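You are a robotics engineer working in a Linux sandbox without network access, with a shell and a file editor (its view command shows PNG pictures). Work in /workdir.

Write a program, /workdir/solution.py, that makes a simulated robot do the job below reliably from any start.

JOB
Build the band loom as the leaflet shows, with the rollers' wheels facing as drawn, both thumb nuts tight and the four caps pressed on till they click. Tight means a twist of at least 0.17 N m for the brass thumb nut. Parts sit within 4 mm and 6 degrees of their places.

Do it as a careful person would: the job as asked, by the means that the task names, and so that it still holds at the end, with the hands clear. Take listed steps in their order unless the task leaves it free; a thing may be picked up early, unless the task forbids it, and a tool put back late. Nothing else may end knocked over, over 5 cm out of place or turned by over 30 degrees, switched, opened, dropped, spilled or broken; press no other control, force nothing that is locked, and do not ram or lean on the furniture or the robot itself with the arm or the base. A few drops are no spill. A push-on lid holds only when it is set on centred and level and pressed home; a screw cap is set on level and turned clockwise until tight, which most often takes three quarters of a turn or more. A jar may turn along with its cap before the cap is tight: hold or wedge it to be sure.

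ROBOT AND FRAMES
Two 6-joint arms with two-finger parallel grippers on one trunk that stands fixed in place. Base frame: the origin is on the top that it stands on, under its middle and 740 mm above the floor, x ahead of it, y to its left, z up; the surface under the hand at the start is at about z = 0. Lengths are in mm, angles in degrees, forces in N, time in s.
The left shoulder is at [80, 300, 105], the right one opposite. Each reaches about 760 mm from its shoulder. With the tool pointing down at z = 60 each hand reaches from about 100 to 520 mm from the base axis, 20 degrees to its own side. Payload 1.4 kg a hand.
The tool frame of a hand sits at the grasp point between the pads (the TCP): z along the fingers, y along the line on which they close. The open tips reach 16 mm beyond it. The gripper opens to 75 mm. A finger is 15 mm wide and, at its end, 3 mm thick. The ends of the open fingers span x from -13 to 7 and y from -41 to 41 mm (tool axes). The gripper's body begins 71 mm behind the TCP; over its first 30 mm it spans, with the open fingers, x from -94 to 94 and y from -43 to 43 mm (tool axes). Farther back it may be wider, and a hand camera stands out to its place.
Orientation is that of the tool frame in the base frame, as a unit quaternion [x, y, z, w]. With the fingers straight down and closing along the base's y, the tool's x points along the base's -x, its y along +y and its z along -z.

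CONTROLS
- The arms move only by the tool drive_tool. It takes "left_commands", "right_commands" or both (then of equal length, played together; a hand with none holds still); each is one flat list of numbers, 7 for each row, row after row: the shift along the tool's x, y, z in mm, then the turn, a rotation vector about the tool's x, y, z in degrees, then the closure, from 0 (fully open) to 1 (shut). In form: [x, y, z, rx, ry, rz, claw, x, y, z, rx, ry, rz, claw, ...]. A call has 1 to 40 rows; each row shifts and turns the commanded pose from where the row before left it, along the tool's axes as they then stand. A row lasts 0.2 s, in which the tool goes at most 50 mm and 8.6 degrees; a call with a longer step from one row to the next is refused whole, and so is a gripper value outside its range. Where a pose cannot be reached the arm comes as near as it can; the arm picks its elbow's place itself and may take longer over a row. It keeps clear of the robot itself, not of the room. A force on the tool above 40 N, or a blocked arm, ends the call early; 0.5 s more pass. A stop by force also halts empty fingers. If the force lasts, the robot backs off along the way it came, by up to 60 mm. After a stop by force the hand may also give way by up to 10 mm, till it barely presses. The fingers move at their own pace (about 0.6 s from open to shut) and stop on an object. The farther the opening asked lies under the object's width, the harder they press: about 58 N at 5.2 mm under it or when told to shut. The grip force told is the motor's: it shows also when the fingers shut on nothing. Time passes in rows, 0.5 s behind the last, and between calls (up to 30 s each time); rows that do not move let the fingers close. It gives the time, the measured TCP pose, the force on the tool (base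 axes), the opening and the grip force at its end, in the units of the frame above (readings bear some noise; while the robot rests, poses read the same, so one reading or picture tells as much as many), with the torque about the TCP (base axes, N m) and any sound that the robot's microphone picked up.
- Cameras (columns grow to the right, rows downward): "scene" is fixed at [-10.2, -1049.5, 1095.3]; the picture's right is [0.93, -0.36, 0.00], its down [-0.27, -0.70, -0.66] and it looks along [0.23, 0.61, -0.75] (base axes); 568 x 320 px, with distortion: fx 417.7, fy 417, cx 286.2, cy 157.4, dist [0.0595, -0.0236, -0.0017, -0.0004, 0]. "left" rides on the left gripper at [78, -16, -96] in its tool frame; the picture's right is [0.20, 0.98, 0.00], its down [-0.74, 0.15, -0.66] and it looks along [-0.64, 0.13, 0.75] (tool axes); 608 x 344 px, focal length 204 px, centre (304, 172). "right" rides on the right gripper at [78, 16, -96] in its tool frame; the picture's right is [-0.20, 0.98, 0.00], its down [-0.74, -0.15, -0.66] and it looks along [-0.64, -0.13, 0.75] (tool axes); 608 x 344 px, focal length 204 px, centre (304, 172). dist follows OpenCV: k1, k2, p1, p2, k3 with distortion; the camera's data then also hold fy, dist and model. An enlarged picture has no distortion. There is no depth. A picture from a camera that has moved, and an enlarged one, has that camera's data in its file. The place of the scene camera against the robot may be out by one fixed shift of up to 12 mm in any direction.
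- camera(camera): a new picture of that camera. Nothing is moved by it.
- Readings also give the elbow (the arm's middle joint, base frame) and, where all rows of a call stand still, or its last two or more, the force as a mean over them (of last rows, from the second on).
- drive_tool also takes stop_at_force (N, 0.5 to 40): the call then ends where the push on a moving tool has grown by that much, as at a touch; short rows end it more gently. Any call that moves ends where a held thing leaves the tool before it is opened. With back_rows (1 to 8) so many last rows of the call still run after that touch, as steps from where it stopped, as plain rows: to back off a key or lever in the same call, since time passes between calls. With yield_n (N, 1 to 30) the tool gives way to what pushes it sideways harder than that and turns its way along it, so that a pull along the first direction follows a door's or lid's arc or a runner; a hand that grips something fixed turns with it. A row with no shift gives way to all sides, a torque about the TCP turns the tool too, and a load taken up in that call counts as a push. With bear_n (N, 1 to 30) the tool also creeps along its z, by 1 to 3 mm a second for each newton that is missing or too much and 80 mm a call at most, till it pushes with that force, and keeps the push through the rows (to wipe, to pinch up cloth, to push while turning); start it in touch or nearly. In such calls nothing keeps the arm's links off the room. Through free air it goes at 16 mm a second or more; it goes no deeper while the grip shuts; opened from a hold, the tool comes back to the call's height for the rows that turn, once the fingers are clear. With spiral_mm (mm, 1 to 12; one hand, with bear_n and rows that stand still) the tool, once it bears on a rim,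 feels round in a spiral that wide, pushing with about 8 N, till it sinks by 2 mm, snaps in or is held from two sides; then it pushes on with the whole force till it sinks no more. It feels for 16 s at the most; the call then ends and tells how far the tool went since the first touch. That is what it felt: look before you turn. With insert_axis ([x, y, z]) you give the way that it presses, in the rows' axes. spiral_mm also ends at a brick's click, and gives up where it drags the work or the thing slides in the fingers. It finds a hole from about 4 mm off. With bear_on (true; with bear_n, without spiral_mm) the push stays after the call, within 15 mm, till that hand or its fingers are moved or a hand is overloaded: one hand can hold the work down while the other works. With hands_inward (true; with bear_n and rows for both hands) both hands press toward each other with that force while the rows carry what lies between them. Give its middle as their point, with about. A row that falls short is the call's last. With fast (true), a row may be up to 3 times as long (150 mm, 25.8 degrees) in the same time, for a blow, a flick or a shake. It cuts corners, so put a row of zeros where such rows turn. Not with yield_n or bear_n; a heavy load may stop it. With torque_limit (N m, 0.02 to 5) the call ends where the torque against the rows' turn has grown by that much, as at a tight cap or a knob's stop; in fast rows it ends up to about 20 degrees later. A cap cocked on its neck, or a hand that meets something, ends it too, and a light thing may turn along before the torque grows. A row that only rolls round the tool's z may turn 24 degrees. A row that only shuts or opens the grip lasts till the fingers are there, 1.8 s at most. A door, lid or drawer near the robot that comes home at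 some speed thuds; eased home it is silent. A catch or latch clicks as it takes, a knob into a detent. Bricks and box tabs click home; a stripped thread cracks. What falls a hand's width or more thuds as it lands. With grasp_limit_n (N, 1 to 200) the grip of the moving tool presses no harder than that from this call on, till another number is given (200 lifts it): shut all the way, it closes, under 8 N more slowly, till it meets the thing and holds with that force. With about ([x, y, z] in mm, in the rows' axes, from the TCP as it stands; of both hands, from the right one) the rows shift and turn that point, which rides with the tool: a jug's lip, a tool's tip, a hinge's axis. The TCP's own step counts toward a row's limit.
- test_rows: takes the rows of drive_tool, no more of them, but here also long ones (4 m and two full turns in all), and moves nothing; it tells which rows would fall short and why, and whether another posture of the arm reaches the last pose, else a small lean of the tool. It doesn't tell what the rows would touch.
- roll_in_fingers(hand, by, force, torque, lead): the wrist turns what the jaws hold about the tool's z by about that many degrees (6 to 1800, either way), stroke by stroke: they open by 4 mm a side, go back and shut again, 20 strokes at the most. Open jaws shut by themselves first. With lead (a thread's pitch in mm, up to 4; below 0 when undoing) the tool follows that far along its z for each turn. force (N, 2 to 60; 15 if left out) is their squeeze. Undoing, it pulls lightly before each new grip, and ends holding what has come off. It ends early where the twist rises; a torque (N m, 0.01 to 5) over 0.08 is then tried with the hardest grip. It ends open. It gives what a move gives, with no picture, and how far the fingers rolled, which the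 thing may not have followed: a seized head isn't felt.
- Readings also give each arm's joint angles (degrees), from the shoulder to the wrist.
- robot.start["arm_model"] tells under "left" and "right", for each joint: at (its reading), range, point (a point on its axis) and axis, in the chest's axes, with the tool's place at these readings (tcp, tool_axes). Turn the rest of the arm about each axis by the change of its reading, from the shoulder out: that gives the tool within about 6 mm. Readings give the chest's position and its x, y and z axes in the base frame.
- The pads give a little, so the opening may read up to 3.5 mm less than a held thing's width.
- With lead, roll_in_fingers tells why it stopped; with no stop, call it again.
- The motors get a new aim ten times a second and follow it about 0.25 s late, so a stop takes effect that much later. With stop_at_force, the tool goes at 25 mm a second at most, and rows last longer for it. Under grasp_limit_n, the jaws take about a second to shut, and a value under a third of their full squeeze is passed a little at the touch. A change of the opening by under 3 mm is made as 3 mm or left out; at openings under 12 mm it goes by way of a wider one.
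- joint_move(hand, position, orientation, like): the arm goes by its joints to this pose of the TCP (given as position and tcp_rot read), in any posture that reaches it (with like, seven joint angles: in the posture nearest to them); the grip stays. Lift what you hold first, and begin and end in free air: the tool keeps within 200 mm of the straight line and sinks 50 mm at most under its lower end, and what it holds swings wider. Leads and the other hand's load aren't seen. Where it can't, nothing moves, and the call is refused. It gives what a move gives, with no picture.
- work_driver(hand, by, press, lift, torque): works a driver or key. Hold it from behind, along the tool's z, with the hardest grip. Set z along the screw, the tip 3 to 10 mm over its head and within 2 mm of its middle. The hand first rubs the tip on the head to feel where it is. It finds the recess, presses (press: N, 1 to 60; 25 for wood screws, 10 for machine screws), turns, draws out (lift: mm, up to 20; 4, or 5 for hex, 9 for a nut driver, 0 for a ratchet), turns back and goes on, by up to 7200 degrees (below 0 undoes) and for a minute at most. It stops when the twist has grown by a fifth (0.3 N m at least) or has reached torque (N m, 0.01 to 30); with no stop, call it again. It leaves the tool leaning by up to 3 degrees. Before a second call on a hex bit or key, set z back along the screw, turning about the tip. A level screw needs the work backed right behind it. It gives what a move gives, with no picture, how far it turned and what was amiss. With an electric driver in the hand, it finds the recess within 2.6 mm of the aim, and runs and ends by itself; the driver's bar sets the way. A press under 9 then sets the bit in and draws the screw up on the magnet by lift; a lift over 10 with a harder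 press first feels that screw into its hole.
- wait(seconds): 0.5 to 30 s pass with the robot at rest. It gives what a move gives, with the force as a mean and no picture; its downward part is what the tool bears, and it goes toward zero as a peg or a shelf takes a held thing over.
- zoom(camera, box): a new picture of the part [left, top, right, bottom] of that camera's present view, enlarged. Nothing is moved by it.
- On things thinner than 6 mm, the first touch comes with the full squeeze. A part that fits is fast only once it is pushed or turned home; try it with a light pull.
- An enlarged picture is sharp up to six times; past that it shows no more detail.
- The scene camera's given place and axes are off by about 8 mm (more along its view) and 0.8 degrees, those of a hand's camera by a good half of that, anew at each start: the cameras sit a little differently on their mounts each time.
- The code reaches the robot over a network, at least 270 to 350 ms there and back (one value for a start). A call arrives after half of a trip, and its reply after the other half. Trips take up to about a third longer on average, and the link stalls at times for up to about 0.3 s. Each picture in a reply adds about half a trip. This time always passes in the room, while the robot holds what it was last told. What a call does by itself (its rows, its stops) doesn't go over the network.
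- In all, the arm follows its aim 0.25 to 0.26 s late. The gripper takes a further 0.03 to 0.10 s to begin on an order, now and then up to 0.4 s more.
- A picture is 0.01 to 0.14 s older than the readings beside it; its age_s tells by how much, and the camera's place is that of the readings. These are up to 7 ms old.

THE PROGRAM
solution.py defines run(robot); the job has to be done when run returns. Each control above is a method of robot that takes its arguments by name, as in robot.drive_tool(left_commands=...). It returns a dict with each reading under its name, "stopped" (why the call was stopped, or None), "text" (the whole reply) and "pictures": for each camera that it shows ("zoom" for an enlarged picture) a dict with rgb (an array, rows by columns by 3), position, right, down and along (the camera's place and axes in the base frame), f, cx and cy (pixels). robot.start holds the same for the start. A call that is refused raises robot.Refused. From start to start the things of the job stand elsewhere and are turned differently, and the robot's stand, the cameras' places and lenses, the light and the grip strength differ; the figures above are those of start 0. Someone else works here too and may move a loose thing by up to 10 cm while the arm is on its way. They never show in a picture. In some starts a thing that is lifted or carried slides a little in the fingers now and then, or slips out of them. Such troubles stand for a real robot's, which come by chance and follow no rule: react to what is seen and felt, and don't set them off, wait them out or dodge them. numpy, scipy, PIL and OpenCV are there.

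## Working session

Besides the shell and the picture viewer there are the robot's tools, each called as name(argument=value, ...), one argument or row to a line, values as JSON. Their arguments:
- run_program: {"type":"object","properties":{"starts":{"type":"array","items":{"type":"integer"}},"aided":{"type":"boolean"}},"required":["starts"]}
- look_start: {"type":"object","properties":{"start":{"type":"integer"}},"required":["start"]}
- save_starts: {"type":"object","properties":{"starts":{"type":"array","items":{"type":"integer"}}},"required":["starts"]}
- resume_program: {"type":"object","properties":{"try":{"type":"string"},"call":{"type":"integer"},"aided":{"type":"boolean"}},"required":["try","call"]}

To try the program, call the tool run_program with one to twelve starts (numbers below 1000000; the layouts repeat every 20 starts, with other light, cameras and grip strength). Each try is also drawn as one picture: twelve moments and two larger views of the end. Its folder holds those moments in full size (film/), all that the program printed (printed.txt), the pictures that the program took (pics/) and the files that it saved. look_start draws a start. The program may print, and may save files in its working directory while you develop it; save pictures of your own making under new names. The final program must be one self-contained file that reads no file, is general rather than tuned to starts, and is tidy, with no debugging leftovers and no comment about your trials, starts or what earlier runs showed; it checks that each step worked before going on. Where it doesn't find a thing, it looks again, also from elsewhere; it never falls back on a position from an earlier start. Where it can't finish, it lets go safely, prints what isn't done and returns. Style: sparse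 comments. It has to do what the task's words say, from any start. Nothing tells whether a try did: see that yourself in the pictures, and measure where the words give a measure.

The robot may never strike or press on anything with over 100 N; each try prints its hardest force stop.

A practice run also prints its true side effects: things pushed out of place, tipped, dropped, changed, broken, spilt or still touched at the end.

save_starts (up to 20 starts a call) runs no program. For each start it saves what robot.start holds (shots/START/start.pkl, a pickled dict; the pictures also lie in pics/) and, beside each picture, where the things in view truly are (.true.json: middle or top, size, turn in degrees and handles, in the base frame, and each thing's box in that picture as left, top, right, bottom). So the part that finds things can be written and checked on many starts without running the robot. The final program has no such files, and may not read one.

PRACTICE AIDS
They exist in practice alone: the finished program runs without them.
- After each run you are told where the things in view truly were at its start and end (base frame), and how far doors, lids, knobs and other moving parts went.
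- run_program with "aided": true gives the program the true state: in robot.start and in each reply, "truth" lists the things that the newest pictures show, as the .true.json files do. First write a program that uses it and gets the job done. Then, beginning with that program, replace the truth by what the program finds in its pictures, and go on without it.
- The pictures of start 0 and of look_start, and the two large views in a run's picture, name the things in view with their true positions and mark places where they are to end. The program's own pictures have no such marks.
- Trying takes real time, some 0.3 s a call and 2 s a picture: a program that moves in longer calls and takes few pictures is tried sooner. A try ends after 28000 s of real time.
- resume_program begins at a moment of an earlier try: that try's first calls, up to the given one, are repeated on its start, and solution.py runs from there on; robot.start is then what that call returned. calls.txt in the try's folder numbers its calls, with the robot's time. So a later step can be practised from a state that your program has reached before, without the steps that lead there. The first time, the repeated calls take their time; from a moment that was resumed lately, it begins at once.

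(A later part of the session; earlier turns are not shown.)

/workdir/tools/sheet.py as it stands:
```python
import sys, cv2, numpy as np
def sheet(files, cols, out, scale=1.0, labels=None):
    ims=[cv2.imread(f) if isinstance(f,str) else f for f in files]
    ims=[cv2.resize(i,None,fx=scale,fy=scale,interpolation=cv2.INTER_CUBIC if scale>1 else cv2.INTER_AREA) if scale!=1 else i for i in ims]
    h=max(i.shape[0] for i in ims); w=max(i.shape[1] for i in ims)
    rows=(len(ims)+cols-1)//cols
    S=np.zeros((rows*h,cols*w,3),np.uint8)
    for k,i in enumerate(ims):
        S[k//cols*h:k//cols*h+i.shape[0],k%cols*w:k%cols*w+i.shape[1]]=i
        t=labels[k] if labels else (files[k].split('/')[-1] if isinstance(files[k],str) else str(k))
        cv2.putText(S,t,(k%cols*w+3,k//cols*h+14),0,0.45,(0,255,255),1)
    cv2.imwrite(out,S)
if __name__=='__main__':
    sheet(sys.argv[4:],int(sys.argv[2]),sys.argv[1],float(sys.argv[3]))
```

```bash
cd /workdir; d=$(ls -d runs/* | tail -1); cat $d/printed.txt; ls $d/pics | wc -l
```

```text
[0, 0, 0, 0, 0, 0] 1 t 0.9 [396.0, -296.1, 124.8] [ 0.2  1.  -0.3] [0.5, 25.4, 0.0, 73.7, 82.0, 89.8, 0.9] [0.4, -0.7, -0.5] None [] 0.45
time: 0.9
left_position: [396.5, 295.2, 121.1]
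left_tcp_rot: [-0.001, 1.0, -0.003, -0.004]
left_wrist_force: [0.5, 0.7, -0.5]
left_mean force: [-0.3, -0.17, 0.2]
left_ft_torque: [-0.01, 0.01, 0.01]
left_opening: 75.0
left_grip_force: 0.0
left_joint angles: [0.5, 24.8, 0.0, 75.3, 80.3, 89.6, 0.6]
left_elbow: [190.9, 298.8, 345.1]
right_position: [396.0, -296.1, 124.8]
right_tcp_rot: [0.003, 1.0, 0.002, -0.009]
right_wrist_force: [0.4, -0.7, -0.5]
right_mean force: [-0.12, 0.48, 0.19]
right_ft_torque: [-0.02, -0.04, -0.02]
right_opening: 75.0
right_grip_force: 0.1
right_joint angles: [0.5, 25.4, 0.0, 73.7, 82.0, 89.8, 0.9]
right_elbow: [192.9, -299.0, 343.9]
right joints allow a turn about the tool's z of: [120.0, -120.0]
chest position: [-0.3, -0.0, 105.1]
chest axes: [[1.0, 0.0, 0.0], [0.0, 1.0, 0.0], [0.0, 0.0, 1.0]]
[0, 0, 0, 0, 0, 0] 2 t 2.2 [396.0, -296.1, 124.7] [ 0.2  1.  -0.5] [0.5, 25.4, 0.0, 73.7, 82.0, 89.8, 0.9] [-0.7, 0.9, -0.2] None [] 0.53
[0, 0, 0, 0, 0, 0] 2 t 3.5 [396.0, -296.1, 124.7] [ 0.2  1.  -0.5] [0.4, 25.4, 0.0, 73.7, 82.0, 89.8, 0.9] [0.1, 0.3, -0.4] None [] 0.46
[0, 0, 0, 0, 0, 0] 2 t 4.8 [396.0, -296.1, 124.7] [ 0.2  1.  -0.5] [0.4, 25.4, 0.0, 73.7, 82.0, 89.8, 0.9] [-0.5, 0.2, 0.7] None [] 0.52
[0, 1, 0, 0, 0, 0] 1 t 5.9 [396.0, -295.5, 124.8] [ 0.2  1.  -0.3] [0.5, 25.4, 0.0, 73.7, 82.0, 89.8, 0.9] [-3.0, 0.2, -0.4] None [] 0.42
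[0, 1, 0, 0, 0, 0] 1 t 7.0 [396.0, -295.1, 124.8] [ 0.2  1.1 -0.3] [0.6, 25.4, 0.0, 73.7, 82.0, 89.8, 0.9] [1.0, -0.1, 0.7] None [] 0.71
[0, 1, 0, 0, 0, 0] 1 t 8.1 [396.0, -294.7, 124.8] [ 0.2  1.1 -0.5] [0.7, 25.4, 0.0, 73.7, 82.0, 89.8, 1.0] [-1.7, -0.5, -0.9] None [] 0.47
[0, 1, 0, 0, 0, 0] 1 t 9.2 [396.0, -294.3, 124.9] [ 0.2  1.1 -0.5] [0.7, 25.4, 0.0, 73.7, 82.0, 89.8, 1.1] [-0.8, -0.1, -0.7] None [] 0.54
[0, 1, 0, 0, 0, 0] 1 t 10.3 [395.9, -292.8, 124.8] [ 0.2  1.  -0.3] [0.9, 25.3, 0.0, 73.7, 82.0, 89.8, 1.3] [1.6, -1.6, 1.3] None [] 0.46
[0, 1, 0, 0, 0, 0] 1 t 11.4 [395.8, -292.6, 124.8] [ 0.2  1.  -0.3] [1.0, 25.4, 0.0, 73.7, 82.0, 89.8, 1.3] [-1.4, -1.9, -1.1] None [] 0.51
[0, 1, 0, 0, 0, 0] 1 t 12.5 [395.8, -291.0, 124.8] [ 0.2  1.  -0.3] [1.2, 25.4, 0.0, 73.7, 82.0, 89.8, 1.6] [-2.4, -0.5, 0.5] None [] 0.80
[0, 1, 0, 0, 0, 0] 1 t 13.6 [395.8, -289.8, 124.8] [ 0.2  1.  -0.3] [1.4, 25.4, 0.0, 73.7, 82.0, 89.8, 1.7] [-1.4, -0.6, -1.2] None [] 0.50
[0, -1, 0, 0, 0, 0] 1 t 14.7 [395.8, -289.9, 124.8] [ 0.2  1.  -0.3] [1.4, 25.4, 0.0, 73.7, 82.0, 89.8, 1.7] [-2.0, -0.6, -0.4] None [] 0.45
[0, -1, 0, 0, 0, 0] 1 t 15.8 [396.0, -290.8, 124.7] [ 0.2  1.1 -0.5] [1.3, 25.4, 0.0, 73.7, 82.0, 89.8, 1.7] [-1.3, 0.0, -0.2] None [] 0.48
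[0, -1, 0, 0, 0, 0] 1 t 16.8 [396.0, -290.6, 124.8] [ 0.2  1.  -0.3] [1.3, 25.4, 0.0, 73.7, 82.0, 89.8, 1.7] [2.8, -0.1, 0.6] None [] 0.62
[0, -1, 0, 0, 0, 0] 1 t 17.9 [395.9, -291.4, 124.7] [ 0.2  1.1 -0.5] [1.1, 25.4, 0.0, 73.7, 82.0, 89.8, 1.6] [-0.7, 0.4, -0.3] None [] 0.72
[0, -1, 0, 0, 0, 0] 1 t 19.0 [396.0, -291.5, 124.7] [ 0.2  1.1 -0.5] [1.1, 25.4, 0.0, 73.7, 82.0, 89.8, 1.6] [-1.1, 0.9, -0.1] None [] 0.44
[0, -1, 0, 0, 0, 0] 1 t 20.1 [396.0, -291.9, 124.7] [ 0.2  1.  -0.5] [1.1, 25.4, 0.0, 73.7, 82.0, 89.8, 1.6] [0.3, 0.3, -0.4] None [] 0.53
[0, -1, 0, 0, 0, 0] 1 t 21.2 [396.1, -292.2, 124.7] [ 0.2  1.  -0.6] [1.0, 25.4, 0.0, 73.7, 82.0, 89.8, 1.6] [1.8, 0.1, 0.6] None [] 0.47
[0, -1, 0, 0, 0, 0] 1 t 22.3 [395.9, -294.3, 124.7] [ 0.2  1.1 -0.6] [0.7, 25.4, 0.0, 73.7, 82.0, 89.8, 1.3] [-0.3, 0.6, -0.4] None [] 0.51
[1, 0, 0, 0, 0, 0] 1 t 23.5 [395.9, -294.3, 124.7] [ 0.2  1.  -0.6] [0.7, 25.4, 0.0, 73.7, 82.0, 89.8, 1.3] [2.4, 0.7, 1.9] None [] 1.06
[1, 0, 0, 0, 0, 0] 1 t 24.6 [394.6, -294.5, 123.5] [ 0.2  1.4 -0.6] [0.7, 25.3, 0.0, 74.2, 81.9, 89.8, 1.3] [3.9, 0.2, 2.1] None [] 0.52
[1, 0, 0, 0, 0, 0] 1 t 25.6 [393.8, -294.6, 122.8] [ 0.2  1.5 -0.6] [0.7, 25.3, 0.0, 74.4, 81.9, 89.8, 1.3] [4.1, -0.1, 0.9] None [] 0.48
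[1, 0, 0, 0, 0, 0] 1 t 26.8 [392.9, -294.7, 121.5] [ 0.1  1.7 -0.6] [0.7, 25.2, 0.0, 74.8, 81.7, 89.8, 1.3] [6.3, 0.2, 2.8] None [] 0.44
[1, 0, 0, 0, 0, 0] 1 t 27.9 [392.4, -294.7, 122.0] [ 0.2  1.7 -0.6] [0.7, 25.0, 0.0, 74.9, 81.8, 89.8, 1.3] [4.6, 0.2, 2.3] None [] 0.47
[1, 0, 0, 0, 0, 0] 1 t 29.0 [390.9, -295.1, 122.2] [ 0.2  1.7 -0.6] [0.6, 24.7, 0.0, 75.3, 81.6, 89.8, 1.3] [3.3, 0.6, 0.9] None [] 0.75
[-1, 0, 0, 0, 0, 0] 1 t 30.1 [390.9, -295.0, 122.3] [ 0.2  1.7 -0.6] [0.6, 24.7, 0.0, 75.3, 81.6, 89.8, 1.3] [4.3, 0.7, 1.7] None [] 0.44
[-1, 0, 0, 0, 0, 0] 1 t 31.2 [390.8, -295.0, 122.3] [ 0.2  1.7 -0.6] [0.6, 24.7, 0.0, 75.3, 81.7, 89.8, 1.3] [1.0, 0.9, 0.1] None [] 0.77
[-1, 0, 0, 0, 0, 0] 1 t 32.4 [390.9, -295.2, 122.4] [ 0.1  1.7 -0.6] [0.6, 24.8, 0.0, 75.2, 81.7, 89.8, 1.2] [-6.1, 0.0, -3.8] None [] 0.46
[-1, 0, 0, 0, 0, 0] 1 t 33.4 [391.7, -294.6, 123.0] [ 0.2  1.5 -0.6] [0.6, 24.8, 0.0, 75.0, 81.7, 89.8, 1.3] [-3.4, 0.8, -2.2] None [] 0.44
[-1, 0, 0, 0, 0, 0] 1 t 34.5 [393.2, -294.9, 124.4] [ 0.2  1.3 -0.6] [0.6, 24.8, 0.0, 74.7, 81.7, 89.8, 1.3] [-3.2, 1.4, -1.6] None [] 0.70
[-1, 0, 0, 0, 0, 0] 1 t 35.6 [393.7, -295.1, 124.7] [ 0.2  1.1 -0.6] [0.6, 24.8, 0.0, 74.6, 81.7, 89.8, 1.2] [-4.3, 0.6, -1.1] None [] 0.54
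[0, 0, 1, 0, 0, 0] 1 t 36.6 [393.8, -294.9, 124.7] [ 0.2  1.  -0.6] [0.6, 24.8, 0.0, 74.6, 81.7, 89.8, 1.2] [-1.1, 0.6, 0.4] None [] 0.54
[0, 0, 1, 0, 0, 0] 1 t 37.8 [393.8, -295.0, 124.7] [ 0.2  1.1 -0.6] [0.6, 24.8, 0.0, 74.6, 81.7, 89.8, 1.2] [-3.0, 0.2, -0.5] None [] 0.49
[0, 0, 1, 0, 0, 0] 1 t 38.8 [393.9, -295.0, 124.6] [ 0.2  1.  -0.6] [0.6, 24.8, 0.0, 74.6, 81.7, 89.8, 1.2] [-1.7, -0.2, 0.6] None [] 0.45
[0, 0, 1, 0, 0, 0] 1 t 40.0 [394.6, -295.0, 124.6] [ 0.2  0.9 -0.6] [0.6, 24.8, 0.0, 74.6, 81.5, 89.8, 1.2] [-1.8, 0.4, 1.1] None [] 0.70
[0, 0, -1, 0, 0, 0] 1 t 41.0 [394.6, -295.0, 124.5] [ 0.2  0.9 -0.6] [0.6, 24.8, 0.0, 74.6, 81.5, 89.8, 1.2] [-0.8, -0.6, 0.3] None [] 0.40
[0, 0, -1, 0, 0, 0] 1 t 42.1 [394.6, -295.1, 124.6] [ 0.2  0.9 -0.6] [0.6, 24.8, 0.0, 74.5, 81.6, 89.8, 1.2] [-2.6, 0.6, -1.4] None [] 0.43
[0, 0, -1, 0, 0, 0] 1 t 43.2 [394.5, -295.1, 124.6] [ 0.2  0.9 -0.6] [0.6, 24.8, 0.0, 74.5, 81.6, 89.8, 1.2] [-4.0, 0.5, -0.6] None [] 0.43
[0, 0, -1, 0, 0, 0] 1 t 44.3 [394.5, -295.1, 124.9] [ 0.2  0.9 -0.6] [0.6, 24.8, 0.0, 74.4, 81.7, 89.8, 1.2] [-4.9, 0.2, -1.9] None [] 0.86
[0, 30, 0, 0, 0, 0] 3 t 45.8 [396.7, -208.4, 126.3] [ 0.2  0.7 -0.3] [13.3, 27.8, 0.0, 69.7, 83.1, 89.6, 13.6] [-7.0, -3.0, -2.2] None [] 0.99
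[0, 0, 0, 0, 0, 0] 5 t 47.7 [396.6, -207.7, 126.0] [ 0.3  0.7 -0.2] [13.5, 27.8, 0.0, 69.7, 83.0, 89.6, 13.7] [-4.3, -1.2, -2.0] None [] 0.79
[0, -30, 0, 0, 0, 0] 3 t 49.2 [395.1, -294.6, 123.3] [ 0.2  1.6 -0.7] [0.6, 25.7, 0.0, 73.7, 82.3, 89.8, 1.3] [7.9, 1.4, 3.5] None [] 0.61
[0, 0, 0, 0, 0, 0] 5 t 51.1 [394.9, -295.4, 123.3] [ 0.2  1.7 -0.8] [0.6, 25.7, 0.0, 73.7, 82.3, 89.8, 1.3] [5.5, 0.7, 2.5] None [] 0.75
taken 0.9301493167877197
time: 53.0
left_position: [396.5, 295.3, 121.1]
left_tcp_rot: [-0.001, 1.0, -0.003, -0.004]
left_wrist_force: [-0.5, 1.4, -0.1]
left_mean force: [0.2, 0.15, 0.08]
left_ft_torque: [0.01, 0.02, 0.0]
left_opening: 75.0
left_grip_force: 0.0
left_joint angles: [0.5, 24.8, 0.0, 75.3, 80.4, 89.6, 0.6]
left_elbow: [190.9, 298.8, 345.1]
right_position: [394.8, -295.4, 123.3]
right_tcp_rot: [0.007, 1.0, 0.002, -0.015]
right_wrist_force: [3.9, 1.8, 0.8]
right_mean force: [4.69, 0.51, 1.58]
right_ft_torque: [-0.02, 0.03, -0.02]
right_opening: 75.0
right_grip_force: 0.0
right_joint angles: [0.5, 25.7, 0.0, 73.7, 82.3, 89.8, 1.3]
right_elbow: [194.0, -299.0, 343.0]
chest position: [-0.3, -0.0, 105.1]
chest axes: [[1.0, 0.0, 0.0], [0.0, 1.0, 0.0], [0.0, 0.0, 1.0]] 0.70220947265625
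right hand would fall short: row 1 (row 1: joint 4 at its end (1 is at the shoulder); short by 157.0 mm and 0.0 degrees; no clear posture reaches the last pose from here; it does with the tool turned by [0.0, -30.0, 0.0] degrees about the base axes) 0.33545446395874023
8
```

```bash
cd /workdir; mkdir -p dev; cat > dev/kin.py <<'E'
import numpy as np
from scipy.spatial.transform import Rotation as Rot
def rot(axis,deg):
    a=np.asarray(axis,float); return Rot.from_rotvec(a/np.linalg.norm(a)*np.radians(deg)).as_matrix()
def T(R=np.eye(3),p=(0,0,0)):
    M=np.eye(4); M[:3,:3]=R; M[:3,3]=p; return M
def screw(a,p,deg):
    R=rot(a,deg); return T(R,np.array(p)-R@np.array(p))
def zero_model(m,chest,zero=(0,0,0,90,90,90,0)):
    A=np.eye(4); out=[]
    for i in range(7):
        if i==2: continue
        a=A[:3,:3]@m['axis'][i]; p=A[:3,:3]@m['point'][i]+A[:3,3]
        out.append((a,p+chest))
        A=screw(a,p,zero[i]-m['at'][i])@A
    M=A@T(np.array(m['tool_axes']).T,m['tcp']); M[:3,3]+=chest
    return out,M
if __name__=='__main__':
    import pickle
    np.set_printoptions(precision=3,suppress=True)
    for s in (0,1,5):
        d=pickle.load(open(f'shots/{s}/start.pkl','rb'))
        for h in ('left','right'):
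            o,M=zero_model(d['arm_model'][h],np.array(d['chest position']))
            print(s,h,[ (list(np.round(a,3)),list(np.round(p,1))) for a,p in o].__repr__().replace('np.float64',''));print(M[:3].round(3).tolist())
            p=d['pictures'][h]; Tt=T(Rot.from_quat(d[h+'_tcp_rot']).as_matrix(),d[h+'_position'])
            C=T(np.c_[p['right'],p['down'],p['along']],p['position']); print((np.linalg.inv(Tt)@C)[:3].round(3).tolist(),p['f'],p['cx'],p['cy'],p.get('dist'))
    for s in range(20):
        d=pickle.load(open(f'shots/{s}/start.pkl','rb'))
        print(s,d['chest position'],[(d['pictures'][h]['f'],d['pictures'][h]['rgb'].shape[:2],d['pictures'][h].get('dist') is not None) for h in ('left','right','scene')],
          [(np.linalg.inv(T(Rot.from_quat(d[h+'_tcp_rot']).as_matrix(),d[h+'_position']))@np.r_[d['pictures'][h]['position'],1])[:3].round(1).tolist() for h in ('left','right')])
E
python3 dev/kin.py
cat > solution.py <<'E'
import numpy as np, pickle, time, os
from scipy.spatial.transform import Rotation as Rot
def proj(p,X):
    d=np.array(X)-p['position']; z=d@p['along']
    return p['cx']+p['f']*(d@p['right'])/z, p['cy']+p['f']*(d@p['down'])/z
def run(robot):
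    print(os.getcwd(), os.path.exists('/workdir/dev/kin.py'))
    p=robot.start['pictures']['scene']
    def z(X,w=95):
        u,v=proj(p,X)
        h=w*320/568
        u=np.clip(u,w/2,568-w/2); v=np.clip(v,h/2,320-h/2)
        robot.zoom(camera='scene', box=[int(u-w/2),int(v-h/2),int(u+w/2),int(v+h/2)])
    for yaw,c in ((-15,0),(-15,1),(-60,1),(-105,0),(-105,1),(30,0)):
        q=(Rot.from_euler('z',yaw,degrees=True)*Rot.from_quat([0,1,0,0])).as_quat()
        r=robot.joint_move(hand='right', position=[300,-480,100], orientation=list(q))
        r=robot.drive_tool(right_commands=[0,0,0,0,0,0,c])
        print(r['right_position'],r['right_tcp_rot'],r['right_joint angles'],r['right_opening'])
        z([300,-480,170],220)
        robot.camera(camera='right')
E
```

```text
0 left [([(0.0), (0.0), (-1.0)], [(60.0), (299.9), (64.1)]), ([(0.0), (1.0), (0.0)], [(80.0), (299.8), (105.0)]), ([(0.0), (1.0), (0.0)], [(80.0), (299.9), (369.0)]), ([(0.0), (1.0), (0.0)], [(325.0), (299.9), (429.1)]), ([(1.0), (-0.0), (0.0)], [(364.5), (299.9), (355.1)]), ([(0.0), (-0.0), (1.0)], [(325.0), (299.9), (319.8)])]
[[-1.0, 0.0, -0.0, 280.981], [0.0, 1.0, 0.0, 299.875], [0.0, 0.0, -1.0, 188.759]]
[[0.203, -0.74, -0.642, 77.877], [0.979, 0.153, 0.133, -15.931], [-0.0, -0.655, 0.755, -96.616]] 203.5 304.0 172.0 None
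0 right [([(0.0), (0.0), (1.0)], [(60.0), (-300.1), (64.1)]), ([(0.0), (1.0), (0.0)], [(80.0), (-300.1), (105.0)]), ([(0.0), (1.0), (0.0)], [(80.0), (-300.1), (369.0)]), ([(0.0), (1.0), (0.0)], [(325.0), (-300.1), (429.1)]), ([(-1.0), (0.0), (-0.0)], [(364.5), (-300.1), (355.1)]), ([(0.0), (-0.0), (-1.0)], [(325.0), (-300.1), (319.8)])]
[[-1.0, -0.0, 0.0, 280.982], [0.0, 1.0, -0.0, -300.11], [-0.0, -0.0, -1.0, 188.774]]
[[-0.203, -0.739, -0.642, 79.1], [0.979, -0.153, -0.134, 16.548], [0.001, -0.656, 0.755, -97.281]] 203.5 304.0 172.0 None
1 left [([(0.0), (0.0), (-1.0)], [(59.7), (300.0), (64.2)]), ([(0.0), (1.0), (0.0)], [(79.7), (300.0), (105.1)]), ([(0.0), (1.0), (0.0)], [(79.7), (300.0), (369.2)]), ([(0.0), (1.0), (-0.0)], [(324.7), (300.0), (429.1)]), ([(1.0), (-0.0), (0.0)], [(364.2), (300.0), (355.2)]), ([(-0.0), (-0.0), (1.0)], [(324.7), (300.0), (319.8)])]
[[-1.0, -0.0, 0.0, 280.703], [0.0, 1.0, 0.0, 299.964], [-0.0, 0.0, -1.0, 188.889]]
[[0.202, -0.739, -0.643, 78.006], [0.979, 0.153, 0.132, -16.425], [0.001, -0.656, 0.754, -96.282]] 203.5 304.0 172.0 None
1 right [([(0.0), (0.0), (1.0)], [(59.7), (-300.0), (64.2)]), ([(-0.0), (1.0), (0.0)], [(79.7), (-299.9), (105.1)]), ([(-0.0), (1.0), (0.0)], [(79.7), (-300.0), (369.1)]), ([(-0.0), (1.0), (0.0)], [(324.7), (-299.9), (429.1)]), ([(-1.0), (-0.0), (-0.0)], [(364.2), (-300.0), (355.1)]), ([(0.0), (0.0), (-1.0)], [(324.7), (-300.0), (319.8)])]
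[[-1.0, -0.0, 0.0, 280.662], [-0.0, 1.0, 0.0, -299.986], [-0.0, 0.0, -1.0, 188.857]]
[[-0.204, -0.739, -0.642, 77.898], [0.979, -0.153, -0.134, 17.175], [0.001, -0.656, 0.755, -97.046]] 203.5 304.0 172.0 None
5 left [([(0.0), (0.0), (-1.0)], [(60.0), (299.9), (64.1)]), ([(-0.0), (1.0), (0.0)], [(80.0), (299.9), (105.0)]), ([(-0.0), (1.0), (-0.0)], [(80.0), (299.9), (369.0)]), ([(-0.0), (1.0), (-0.0)], [(325.0), (299.9), (429.0)]), ([(1.0), (0.0), (0.0)], [(364.5), (299.9), (355.0)]), ([(0.0), (-0.0), (1.0)], [(325.0), (299.9), (319.7)])]
[[-1.0, -0.0, -0.0, 280.999], [-0.0, 1.0, 0.0, 299.944], [-0.0, 0.0, -1.0, 188.76]]
[[0.203, -0.738, -0.644, 78.674], [0.979, 0.153, 0.133, -16.174], [0.001, -0.657, 0.754, -96.347]] 203.5 304.0 172.0 None
5 right [([(0.0), (0.0), (1.0)], [(60.0), (-300.1), (64.1)]), ([(0.0), (1.0), (0.0)], [(80.0), (-300.1), (105.0)]), ([(0.0), (1.0), (-0.0)], [(80.0), (-300.1), (369.0)]), ([(0.0), (1.0), (0.0)], [(325.0), (-300.1), (429.1)]), ([(-1.0), (0.0), (-0.0)], [(364.5), (-300.1), (355.1)]), ([(0.0), (-0.0), (-1.0)], [(325.0), (-300.0), (319.8)])]
[[-1.0, -0.0, 0.0, 280.975], [-0.0, 1.0, -0.0, -300.12], [-0.0, -0.0, -1.0, 188.773]]
[[-0.203, -0.739, -0.643, 77.746], [0.979, -0.154, -0.133, 15.224], [-0.001, -0.656, 0.755, -97.387]] 203.5 304.0 172.0 None
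0 [0.0, -0.1, 105.0] [(203.5, (344, 608), False), (203.5, (344, 608), False), (417.7, (320, 568), True)] [[77.9, -15.9, -96.6], [79.1, 16.5, -97.3]]
1 [-0.3, -0.0, 105.1] [(203.5, (344, 608), False), (203.5, (344, 608), False), (310.4, (320, 568), True)] [[78.0, -16.4, -96.3], [77.9, 17.2, -97.0]]
2 [-0.0, 0.1, 104.8] [(203.5, (344, 608), False), (203.5, (344, 608), False), (415.2, (320, 568), True)] [[78.5, -16.4, -96.6], [77.5, 15.5, -97.2]]
3 [-0.0, -0.1, 104.9] [(203.5, (344, 608), False), (203.5, (344, 608), False), (430.7, (320, 568), True)] [[78.2, -16.1, -96.2], [78.7, 16.5, -96.7]]
4 [-0.1, 0.0, 105.0] [(203.5, (344, 608), False), (203.5, (344, 608), False), (430.7, (320, 568), True)] [[78.3, -16.6, -96.7], [77.5, 15.7, -97.4]]
5 [-0.0, -0.1, 105.0] [(203.5, (344, 608), False), (203.5, (344, 608), False), (430.7, (320, 568), True)] [[78.7, -16.2, -96.3], [77.7, 15.2, -97.4]]
6 [0.0, 0.1, 105.0] [(203.5, (344, 608), False), (203.5, (344, 608), False), (379.0, (320, 568), True)] [[78.6, -15.9, -96.1], [78.2, 15.4, -97.2]]
7 [-0.0, -0.0, 104.9] [(203.5, (344, 608), False), (203.5, (344, 608), False), (430.7, (320, 568), True)] [[78.2, -15.9, -96.0], [79.2, 16.6, -97.3]]
8 [-0.1, 0.0, 105.1] [(203.5, (344, 608), False), (203.5, (344, 608), False), (430.7, (320, 568), True)] [[78.6, -15.8, -96.5], [78.5, 15.6, -97.2]]
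9 [0.0, 0.0, 105.0] [(203.5, (344, 608), False), (203.5, (344, 608), False), (430.7, (320, 568), True)] [[77.8, -15.9, -96.3], [78.9, 17.1, -97.4]]
10 [0.1, -0.0, 104.9] [(203.5, (344, 608), False), (203.5, (344, 608), False), (430.7, (320, 568), True)] [[78.2, -15.9, -96.3], [79.4, 16.2, -96.9]]
11 [0.0, -0.1, 104.9] [(203.5, (344, 608), False), (203.5, (344, 608), False), (430.7, (320, 568), True)] [[77.7, -16.3, -96.3], [77.9, 17.3, -97.1]]
12 [0.1, 0.0, 104.9] [(203.5, (344, 608), False), (203.5, (344, 608), False), (430.7, (320, 568), True)] [[77.8, -16.3, -96.6], [78.0, 17.2, -97.2]]
13 [0.2, -0.1, 104.7] [(203.5, (344, 608), False), (203.5, (344, 608), False), (430.7, (320, 568), True)] [[77.9, -15.8, -96.3], [79.2, 16.4, -97.0]]
14 [0.0, 0.0, 105.0] [(203.5, (344, 608), False), (203.5, (344, 608), False), (430.7, (320, 568), True)] [[78.0, -15.8, -96.5], [78.6, 16.8, -97.0]]
15 [-0.1, -0.1, 104.9] [(203.5, (344, 608), False), (203.5, (344, 608), False), (430.7, (320, 568), True)] [[78.0, -16.4, -96.7], [77.3, 16.5, -97.4]]
16 [-0.0, -0.0, 105.0] [(203.5, (344, 608), False), (203.5, (344, 608), False), (293.6, (320, 568), True)] [[78.4, -16.4, -96.0], [77.5, 16.4, -96.9]]
17 [0.1, 0.1, 105.0] [(203.5, (344, 608), False), (203.5, (344, 608), False), (430.7, (320, 568), True)] [[78.5, -16.5, -96.2], [77.8, 15.6, -97.2]]
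18 [0.1, -0.1, 104.8] [(203.5, (344, 608), False), (203.5, (344, 608), False), (430.7, (320, 568), True)] [[78.2, -16.0, -96.3], [79.2, 16.1, -97.2]]
19 [-0.0, 0.0, 105.2] [(203.5, (344, 608), False), (203.5, (344, 608), False), (342.8, (320, 568), True)] [[77.9, -15.8, -96.5], [79.3, 16.8, -97.1]]
```

run_program(
  starts=[2],
)

```text
start 2: the program ran to its end; ended at 21 s after 24 calls; force stops 0; side effects: none; picture: runs/007_start2/film.png
truly, at the start (base frame, mm): notched loom post middle [269.0, 171.0, 54.0], turned -94.0 degrees; notched loom post middle [334.0, 166.0, 54.0], turned -94.0 degrees; notched loom post middle [263.0, 89.0, 54.0], turned -94.0 degrees; notched loom post middle [328.0, 84.0, 54.0], turned -94.0 degrees; green cloth roller middle [326.0, -438.0, 30.0], turned -90.0 degrees; red warp roller middle [326.0, -510.0, 30.0], turned -90.0 degrees; white warp comb middle [437.0, 69.0, 47.0], turned -94.0 degrees; orange card pack middle [433.0, 153.0, 37.0], turned -94.0 degrees; brown clamp bar middle [600.0, -568.0, 6.0], turned 112.0 degrees; black post cap middle [469.0, -248.0, 10.0], turned 132.0 degrees; black post cap middle [492.0, -338.0, 10.0], turned 32.0 degrees; black post cap middle [451.0, -158.0, 10.0], turned -84.0 degrees; black post cap middle [497.0, -77.0, 10.0], turned 4.0 degrees; brass thumb nut middle [241.0, -610.0, 7.0], turned 29.0 degrees; brass thumb nut middle [199.0, -522.0, 7.0], turned 27.0 degrees; wooden top ring middle [442.0, 330.0, 22.0], turned -90.0 degrees
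truly, at the end (base frame, mm): notched loom post middle [269.0, 171.0, 54.0], turned -94.0 degrees; notched loom post middle [334.0, 166.0, 54.0], turned -94.0 degrees; notched loom post middle [263.0, 89.0, 54.0], turned -94.0 degrees; notched loom post middle [328.0, 84.0, 54.0], turned -94.0 degrees; green cloth roller middle [326.0, -438.0, 30.0], turned -90.0 degrees; red warp roller middle [326.0, -510.0, 30.0], turned -90.0 degrees; white warp comb middle [437.0, 69.0, 47.0], turned -94.0 degrees; orange card pack middle [433.0, 153.0, 37.0], turned -94.0 degrees; brown clamp bar middle [600.0, -568.0, 6.0], turned 112.0 degrees; black post cap middle [492.0, -338.0, 10.0], turned 32.0 degrees; brass thumb nut middle [241.0, -610.0, 7.0], turned 29.0 degrees; brass thumb nut middle [199.0, -522.0, 7.0], turned 27.0 degrees; wooden top ring middle [442.0, 330.0, 22.0], turned -90.0 degrees; blue parts board middle [382.0, -475.0, 16.0], turned -90.0 degrees; grey parts board middle [382.0, 330.0, 9.0], turned -90.0 degrees; green round bead middle [332.0, 275.0, 17.0], turned -90.0 degrees
/workdir/runs/007_start2 True
[301.2, -479.8, 97.9] [0.13, 0.991, 0.0, -0.005] [-33.9, 15.9, 0.0, 92.6, 71.9, 90.3, -18.9] 75.1
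[301.2, -479.8, 97.9] [0.13, 0.991, 0.0, -0.004] [-33.9, 15.9, 0.0, 92.6, 71.9, 90.3, -18.9] 0.0
[301.4, -479.7, 98.2] [0.495, 0.869, -0.002, -0.003] [-39.4, 15.8, 0.0, 92.6, 71.9, 90.3, 19.9] 0.0
[299.9, -479.7, 98.6] [0.791, 0.612, -0.003, -0.004] [-44.1, 10.9, 0.0, 98.5, 71.0, 90.3, 60.5] 74.7
[299.8, -479.9, 98.6] [0.792, 0.611, -0.003, -0.003] [-44.1, 10.9, 0.0, 98.6, 71.0, 90.3, 60.6] 0.0
[297.5, -480.6, 98.3] [-0.256, 0.967, 0.003, -0.004] [-29.9, 10.9, 0.0, 98.8, 70.9, 90.2, -59.5] 75.1
```

```bash
cd /workdir; d=$(ls -d runs/* | tail -1); python3 tools/sheet.py view/a.png 3 1 $(ls $d/pics/*zoom*.png) $(ls $d/pics/*right*.png | tail -6)
```

```text
(no output)
```

View /workdir/view/a.png

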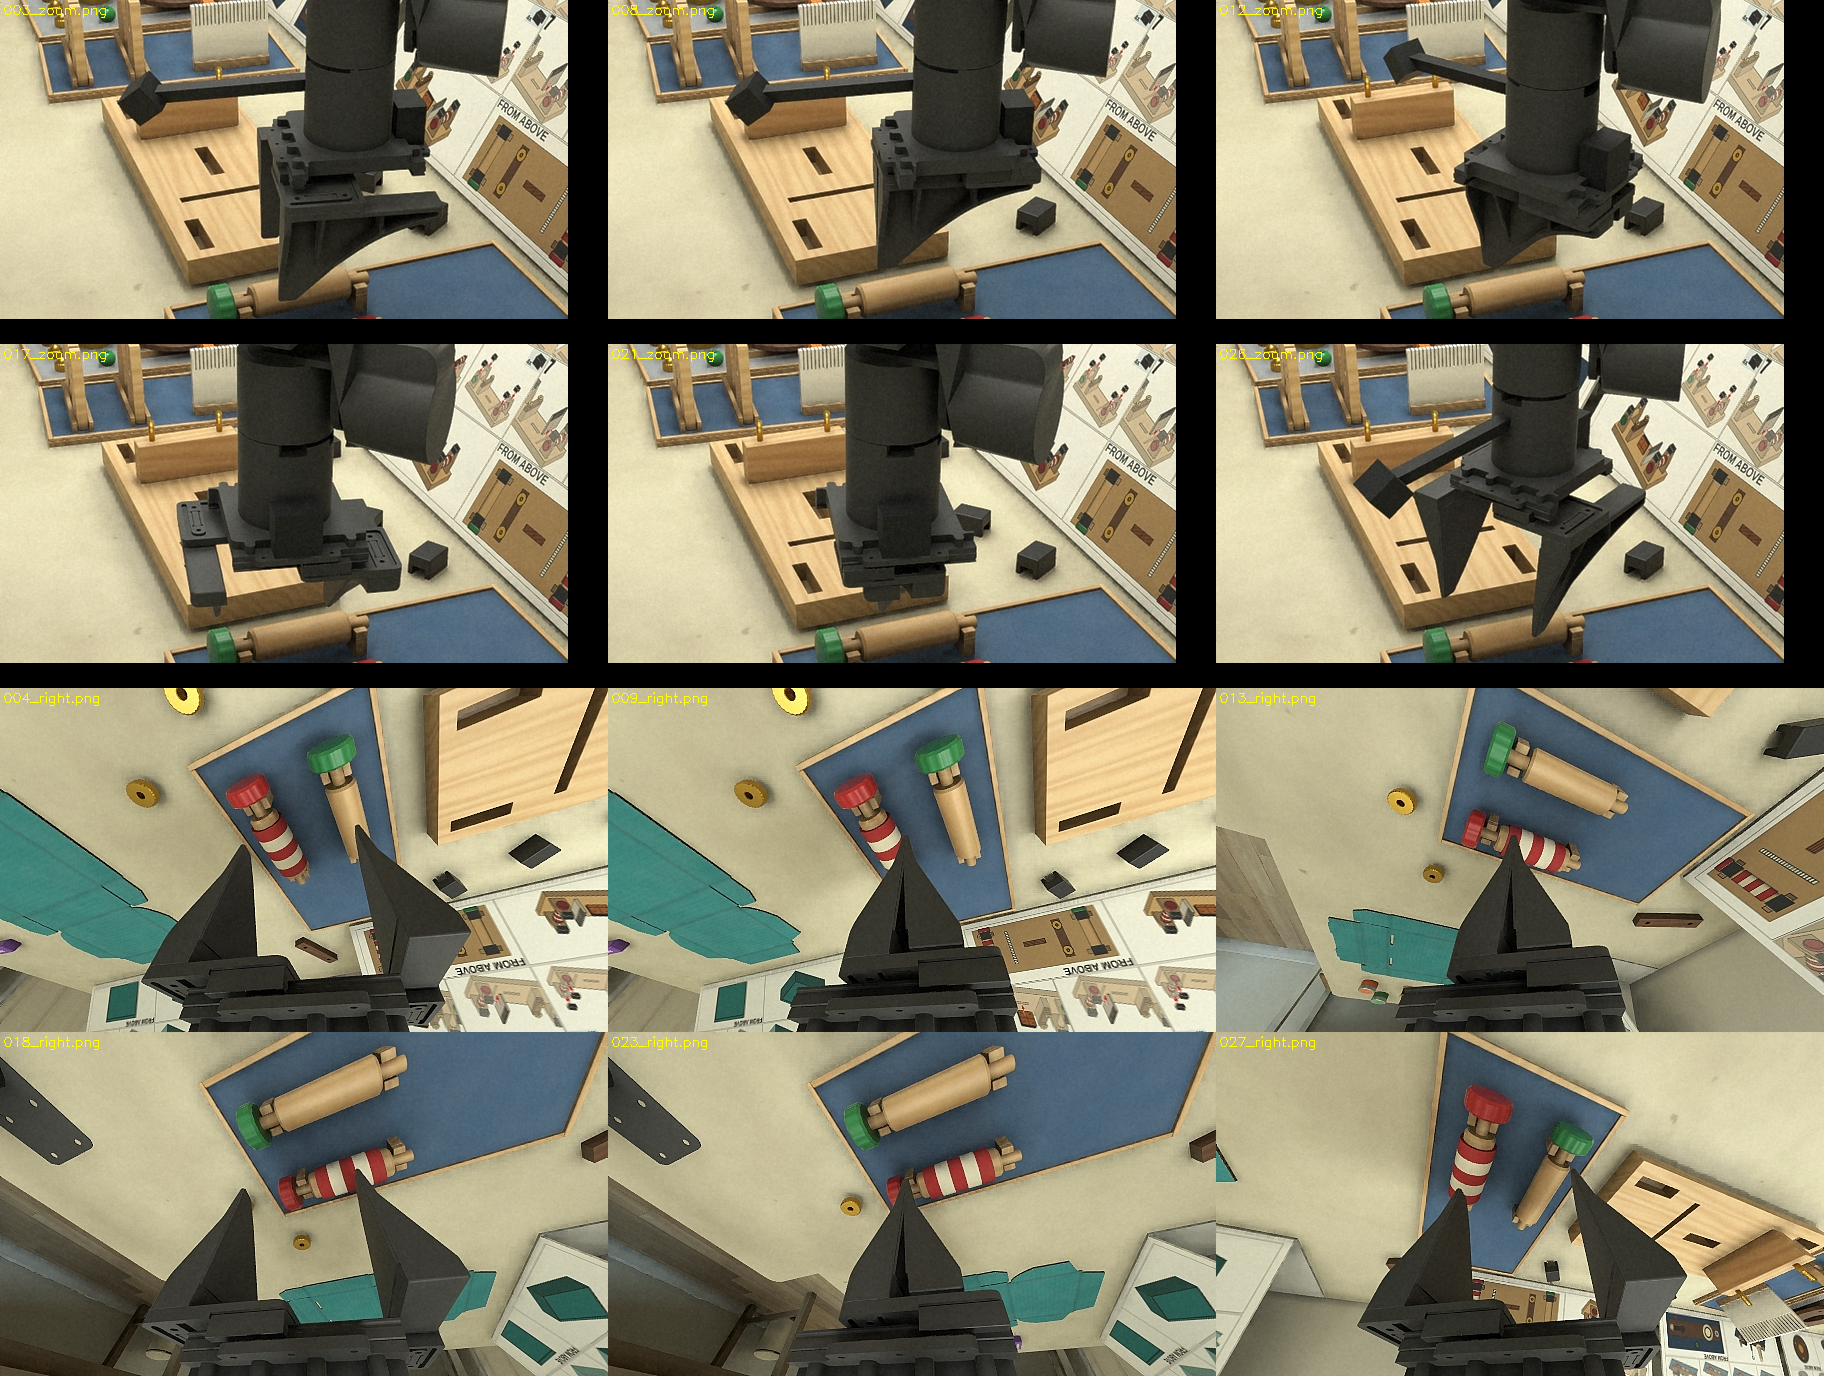

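```bash
cd /workdir; mkdir -p src; cat > src/a_geom.py <<'E'
"""Builds the band loom with two arms, steering by the hand cameras. Units: mm, degrees, N."""
import itertools

import cv2
import numpy as np
from scipy.optimize import least_squares
from scipy.spatial.transform import Rotation

X, Y, Z = np.eye(3)
DOWN = np.diag([-1.0, 1.0, -1.0])


def rot(axis, degrees):
    return cv2.Rodrigues(np.asarray(axis, float) * np.radians(degrees))[0]


def rotvec(R):
    return Rotation.from_matrix(R[:3, :3]).as_rotvec(degrees=True)


def pose(p=(0, 0, 0), R=np.eye(3)):
    T = np.eye(4)
    T[:3, :3], T[:3, 3] = R, p
    return T


def flat(x, y, z, yaw):
    return pose((x, y, z), rot(Z, yaw))


def twist(v):
    return pose(v[:3], rot(v[3:6], 1))


def inv(T):
    return pose(-T[:3, :3].T @ T[:3, 3], T[:3, :3].T)


def apply(T, points):
    return np.asarray(points, float) @ T[:3, :3].T + T[:3, 3]


def shifted(T, d):
    return pose(T[:3, 3] + d, T[:3, :3])


def norm(v):
    return np.linalg.norm(v, axis=-1)


def wrap(a, period=360):
    return (a + period / 2) % period - period / 2


def yaw_of(T):
    return np.degrees(np.arctan2(T[1, 0], T[0, 0]))


def tilt_of(T):
    return np.degrees(np.arccos(np.clip(T[2, 2], -1, 1)))


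def gap(A, B):
    return norm(A[:3, 3] - B[:3, 3]), norm(rotvec(A[:3, :3].T @ B[:3, :3]))


def blend(A, B, t):
    R = A[:3, :3] @ rot(rotvec(A[:3, :3].T @ B[:3, :3]), t)
    return pose(A[:3, 3] + t * (B[:3, 3] - A[:3, 3]), R)


class Chain:
    """Kinematics of one arm, with the link sizes taken from robot.start["arm_model"]."""

    def __init__(self, model, chest):
        T, points, axes = np.eye(4), [], []
        for i, zero in ((0, 0), (1, 0), (3, 90), (4, 90), (5, 90), (6, 0)):
            axis, point = T[:3, :3] @ model["axis"][i], apply(T, model["point"][i])
            points.append(point + chest)
            axes.append(axis)
            R = rot(axis, zero - model["at"][i])
            T = pose(point - R @ point, R) @ T
        self.sign = np.sign(axes[0][2])
        self.foot = points[0] * (1, 1, 0)
        wrist = np.array([points[5][0], points[0][1], points[4][2]])
        joints = [self.foot, points[1], points[2], points[3], wrist, apply(T, model["tcp"]) + chest]
        self.links = np.diff(joints, axis=0) * (1, 0, 1)
        self.range = np.delete(np.array(model["range"], float), 2, axis=0)

    def frames(self, q):
        s = self.sign
        turns = [rot(Z, s * q[0]), rot(Y, q[1]), rot(Y, q[2] - 90), rot(Y, q[3] - 90),
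                 rot(X, s * (90 - q[4])) @ rot(Z, -s * q[5])]
        R, points = np.eye(3), [self.foot]
        for turn, link in zip(turns, self.links):
            R = R @ turn
            points.append(points[-1] + R @ link)
        return np.array(points), pose(points[-1], R @ DOWN)

    def fk(self, q):
        return self.frames(q)[1]

    def ik(self, T):
        s, (shoulder, upper, fore, drop, tool) = self.sign, self.links
        R = T[:3, :3] @ DOWN
        wrist = T[:3, 3] - R @ tool - self.foot
        yaw = np.degrees(np.arctan2(wrist[1], wrist[0]))
        R = rot(Z, -yaw) @ R
        pitch = np.degrees(np.arctan2(R[0, 2], R[2, 2]))
        side = np.degrees(np.arcsin(np.clip(-R[1, 2], -1, 1)))
        roll = np.degrees(np.arctan2(R[1, 0], R[1, 1]))
        r, _, h = rot(Z, -yaw) @ wrist - rot(Y, pitch) @ drop - shoulder
        a, b, c = norm(upper), norm(fore), np.hypot(r, h)
        if not abs(a - b) + 1 < c < a + b - 0.01:
            return None
        lean = np.degrees(np.arctan2(r, h) - np.arccos((a * a + c * c - b * b) / (2 * a * c)))
        bend = np.degrees(np.arccos((c * c - a * a - b * b) / (2 * a * b)) + np.arctan2(fore[2], fore[0]))
        return np.array([s * yaw, lean, bend, pitch + 180 - lean - bend, 90 - s * side, -s * roll])

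    def margin(self, q):
        """Degrees left to the nearest joint stop; the stretched elbow counts as one."""
        if q is None:
            return -90.0
        return min((q - self.range[:, 0]).min(), (self.range[:, 1] - q).min(), (q[2] - 25) / 2)
E
cat > dev/devlog.py <<'E'
import pickle, os, numpy as np, cv2, time
class Logged:
    """Wraps the robot; appends every call and reply to log.pkl (pictures as PNG)."""
    def __init__(self, robot, first=0):
        self._r=robot; self.start=robot.start; self.Refused=robot.Refused; self.n=first
        self._f=open('log.pkl','wb'); self._put('start',{},robot.start)
    def _put(self,name,kw,r):
        r=dict(r)
        if r.get('pictures'):
            r['pictures']={c:{**p,'rgb':cv2.imencode('.png',np.asarray(p['rgb']))[1]} for c,p in r['pictures'].items()}
        pickle.dump((self.n,name,kw,r),self._f); self._f.flush()
    def note(self,tag,data):
        pickle.dump((self.n,'note',tag,data),self._f); self._f.flush()
    def __getattr__(self,name):
        fn=getattr(self._r,name)
        def call(**kw):
            self.n+=1
            try: r=fn(**kw)
            except self.Refused as e:
                self._put(name,kw,{'refused':str(e)}); raise
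            self._put(name,kw,r); return r
        return call
def load(run):
    out=[]
    with open(os.path.join(run,'log.pkl'),'rb') as f:
        while True:
            try: n,name,kw,r=pickle.load(f)
            except EOFError: break
            if name!='note' and r.get('pictures'):
                for p in r['pictures'].values(): p['rgb']=cv2.imdecode(p['rgb'],1)
            out.append((n,name,kw,r))
    return out
E
python3 - <<'E'
import pickle,numpy as np
exec(open('/workdir/src/a_geom.py').read())
np.set_printoptions(precision=2,suppress=True)
d=pickle.load(open('/workdir/shots/0/start.pkl','rb'))
for h in ('left','right'):
    c=Chain(d['arm_model'][h],np.array(d['chest position']))
    print(c.links.tolist())
    q=np.delete(d['arm_model'][h]['at'],2); print(c.fk(q)[:3,3],d[h+'_position'],c.ik(c.fk(q))-q)
    q=np.array([20,40,60,30,60,50.]); print(c.ik(c.fk(q)))
q=[-44.1, 10.9, 98.5, 71.0, 90.3, 60.5]; print(c.fk(q)[:3,3],Rotation.from_matrix(c.fk(q)[:3,:3]).as_quat())
# reach table: min outward tilt for radius,height
print('z\\r',list(range(100,720,50)))
for z in (10,50,90,130,170,210,250,300):
    row=[]
    for r in range(100,720,50):
        ok=[t for t in range(-40,91,2) if c.margin(c.ik(pose((60+r,-300,z),rot(Y,-t)@DOWN)))>3]
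        row.append('%3d..%2d'%(ok[0],ok[-1]) if ok else '   -   ')
    print('%3d'%z,' '.join(row))
E
```

```text
[[20.000928720719543, -0.0, 105.0], [-0.013033642710823301, 0.0, 264.02198659065215], [245.02521446124047, 0.0, 60.086707881328834], [-0.0561799723615195, -0.0, -74.03686956248924], [-43.979008506863124, -0.0, -166.3116763982204]]
[392.8  296.13 127.5 ] [392.7, 296.1, 127.4] [-0. -0.  0. -0.  0. -0.]
[20. 40. 60. 30. 60. 50.]
[[20.014242569069552, 0.0, 105.0], [-0.030235049203525932, -0.0, 264.0119097607268], [245.0030269501739, 0.0, 60.08813539008031], [0.016840298354168226, -0.0, -74.01765232980955], [-44.02243816144528, -0.0, -166.3075870178855]]
[ 217.03 -511.49  122.6 ] [217.1, -511.3, 122.6] [ 0.   -0.01  0.01  0.    0.    0.  ]
[20.   39.99 60.01 30.   60.   50.  ]
[ 299.79 -480.33   99.18] [ 0.79  0.61 -0.   -0.  ]
z\r [100, 150, 200, 250, 300, 350, 400, 450, 500, 550, 600, 650, 700]
 10 -40..36 -40..48 -40..48 -36..54 -28..62 -20..76 -10..80  -2..82  10..86  20..90  32..90  44..90  58..90
 50 -40..40 -40..52 -34..60 -28..62 -20..68 -14..82  -6..84   2..88  12..90  24..90  36..90  46..90  60..90
 90 -30..46 -28..56 -24..68 -18..72 -12..76  -8..88   0..90   6..90  16..90  28..90  38..90  50..90  62..90
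130  -2..50 -10..62 -10..72  -8..82  -4..84   0..90   6..90  12..90  22..90  32..90  42..90  54..90  66..90
170  18..50   6..68   2..78   2..90   4..90   8..90  12..90  18..90  28..90  38..90  48..90  58..90  70..90
210  32..50  20..74  14..84  12..90  12..90  16..90  18..90  24..90  34..90  42..90  52..90  62..90  74..90
250  42..50  30..74  24..90  22..90  22..90  22..90  26..90  32..90  40..90  48..90  58..90  68..90  80..90
300    -     42..74  36..90  32..90  32..90  32..90  36..90  42..90  48..90  56..90  66..90  76..90  88..90
```

```bash
cd /workdir; cat > solution.py <<'E'
import sys; sys.path.insert(0,'/workdir/dev')
import devlog
exec(open('/workdir/src/a_geom.py').read())
def campose(p): return pose(p['position'],np.c_[p['right'],p['down'],p['along']])
def run(robot):
    robot=devlog.Logged(robot); s=robot.start
    g=[t for t in s['truth'] if t['name'].startswith('green cloth')][0]['centre']
    B=np.array([g[0]-5,g[1]+255,20])
    rng=np.random.default_rng(1)
    for h,park in (('right',[200,-500,130]),('left',[200,500,130])):
        c=Chain(s['arm_model'][h],np.array(s['chest position']))
        M=inv(pose(s[h+'_position'],Rotation.from_quat(s[h+'_tcp_rot']).as_matrix()))@campose(s['pictures'][h])
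        for cl in (0,0.33,0.66,1,0):
            robot.drive_tool(**{h+'_commands':[0,0,0,0,0,0,cl]}); robot.zoom(camera=h,box=[204,110,404,223])
        poses=[]
        while len(poses)<(26 if h=='right' else 14):
            q=rng.uniform([-10,-10,35,20,50,-100],[85,70,130,85,130,100])
            T=c.fk(q)
            if not 135<T[2,3]<230 or T[0,3]>430 or abs(T[1,3]-B[1])>230 or T[0,3]<170: continue
            C=T@M
            if C[2,3]<190 or c.frames(q)[0][3:5,0].max()>470: continue
            P=apply(inv(C),B+np.array([[0,140,0],[0,-140,0],[50,0,0],[-50,0,0]])); uv=P[:,:2]/P[:,2:]*203.5+(304,172)
            if (P[:,2]<50).any() or (uv[:,1]<5).any() or (uv[:,1]>200).any() or abs(uv[:,0]-304).max()>295 or uv[:,1].mean()>130: continue
            poses.append((q,T))
        for q,T in poses:
            try:
                r=robot.joint_move(hand=h,position=T[:3,3].tolist(),orientation=Rotation.from_matrix(T[:3,:3]).as_quat().tolist())
            except robot.Refused as e:
                print('refused',q.round(),e); continue
            r=robot.wait(seconds=0.5)
            robot.note('cmd',q)
            r=robot.camera(camera=h)
        robot.zoom(camera=h,box=[254,60,354,117])
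        robot.joint_move(hand=h,position=park,orientation=[0,1,0,0])
    p=s['pictures']['scene']
    for dy in (-130,-40,40,130):
        P=apply(inv(campose(p)),B+(0,dy,0)); u,v=P[:2]/P[2]*p['f']+(p['cx'],p['cy'])
        r=robot.zoom(camera='scene',box=[int(u-47),int(v-27),int(u+48),int(v+27)])
        print([ (t['name'],t['centre'],t['size']) for t in r['truth'] if 'box' in t])
E
```

```text
(no output)
```

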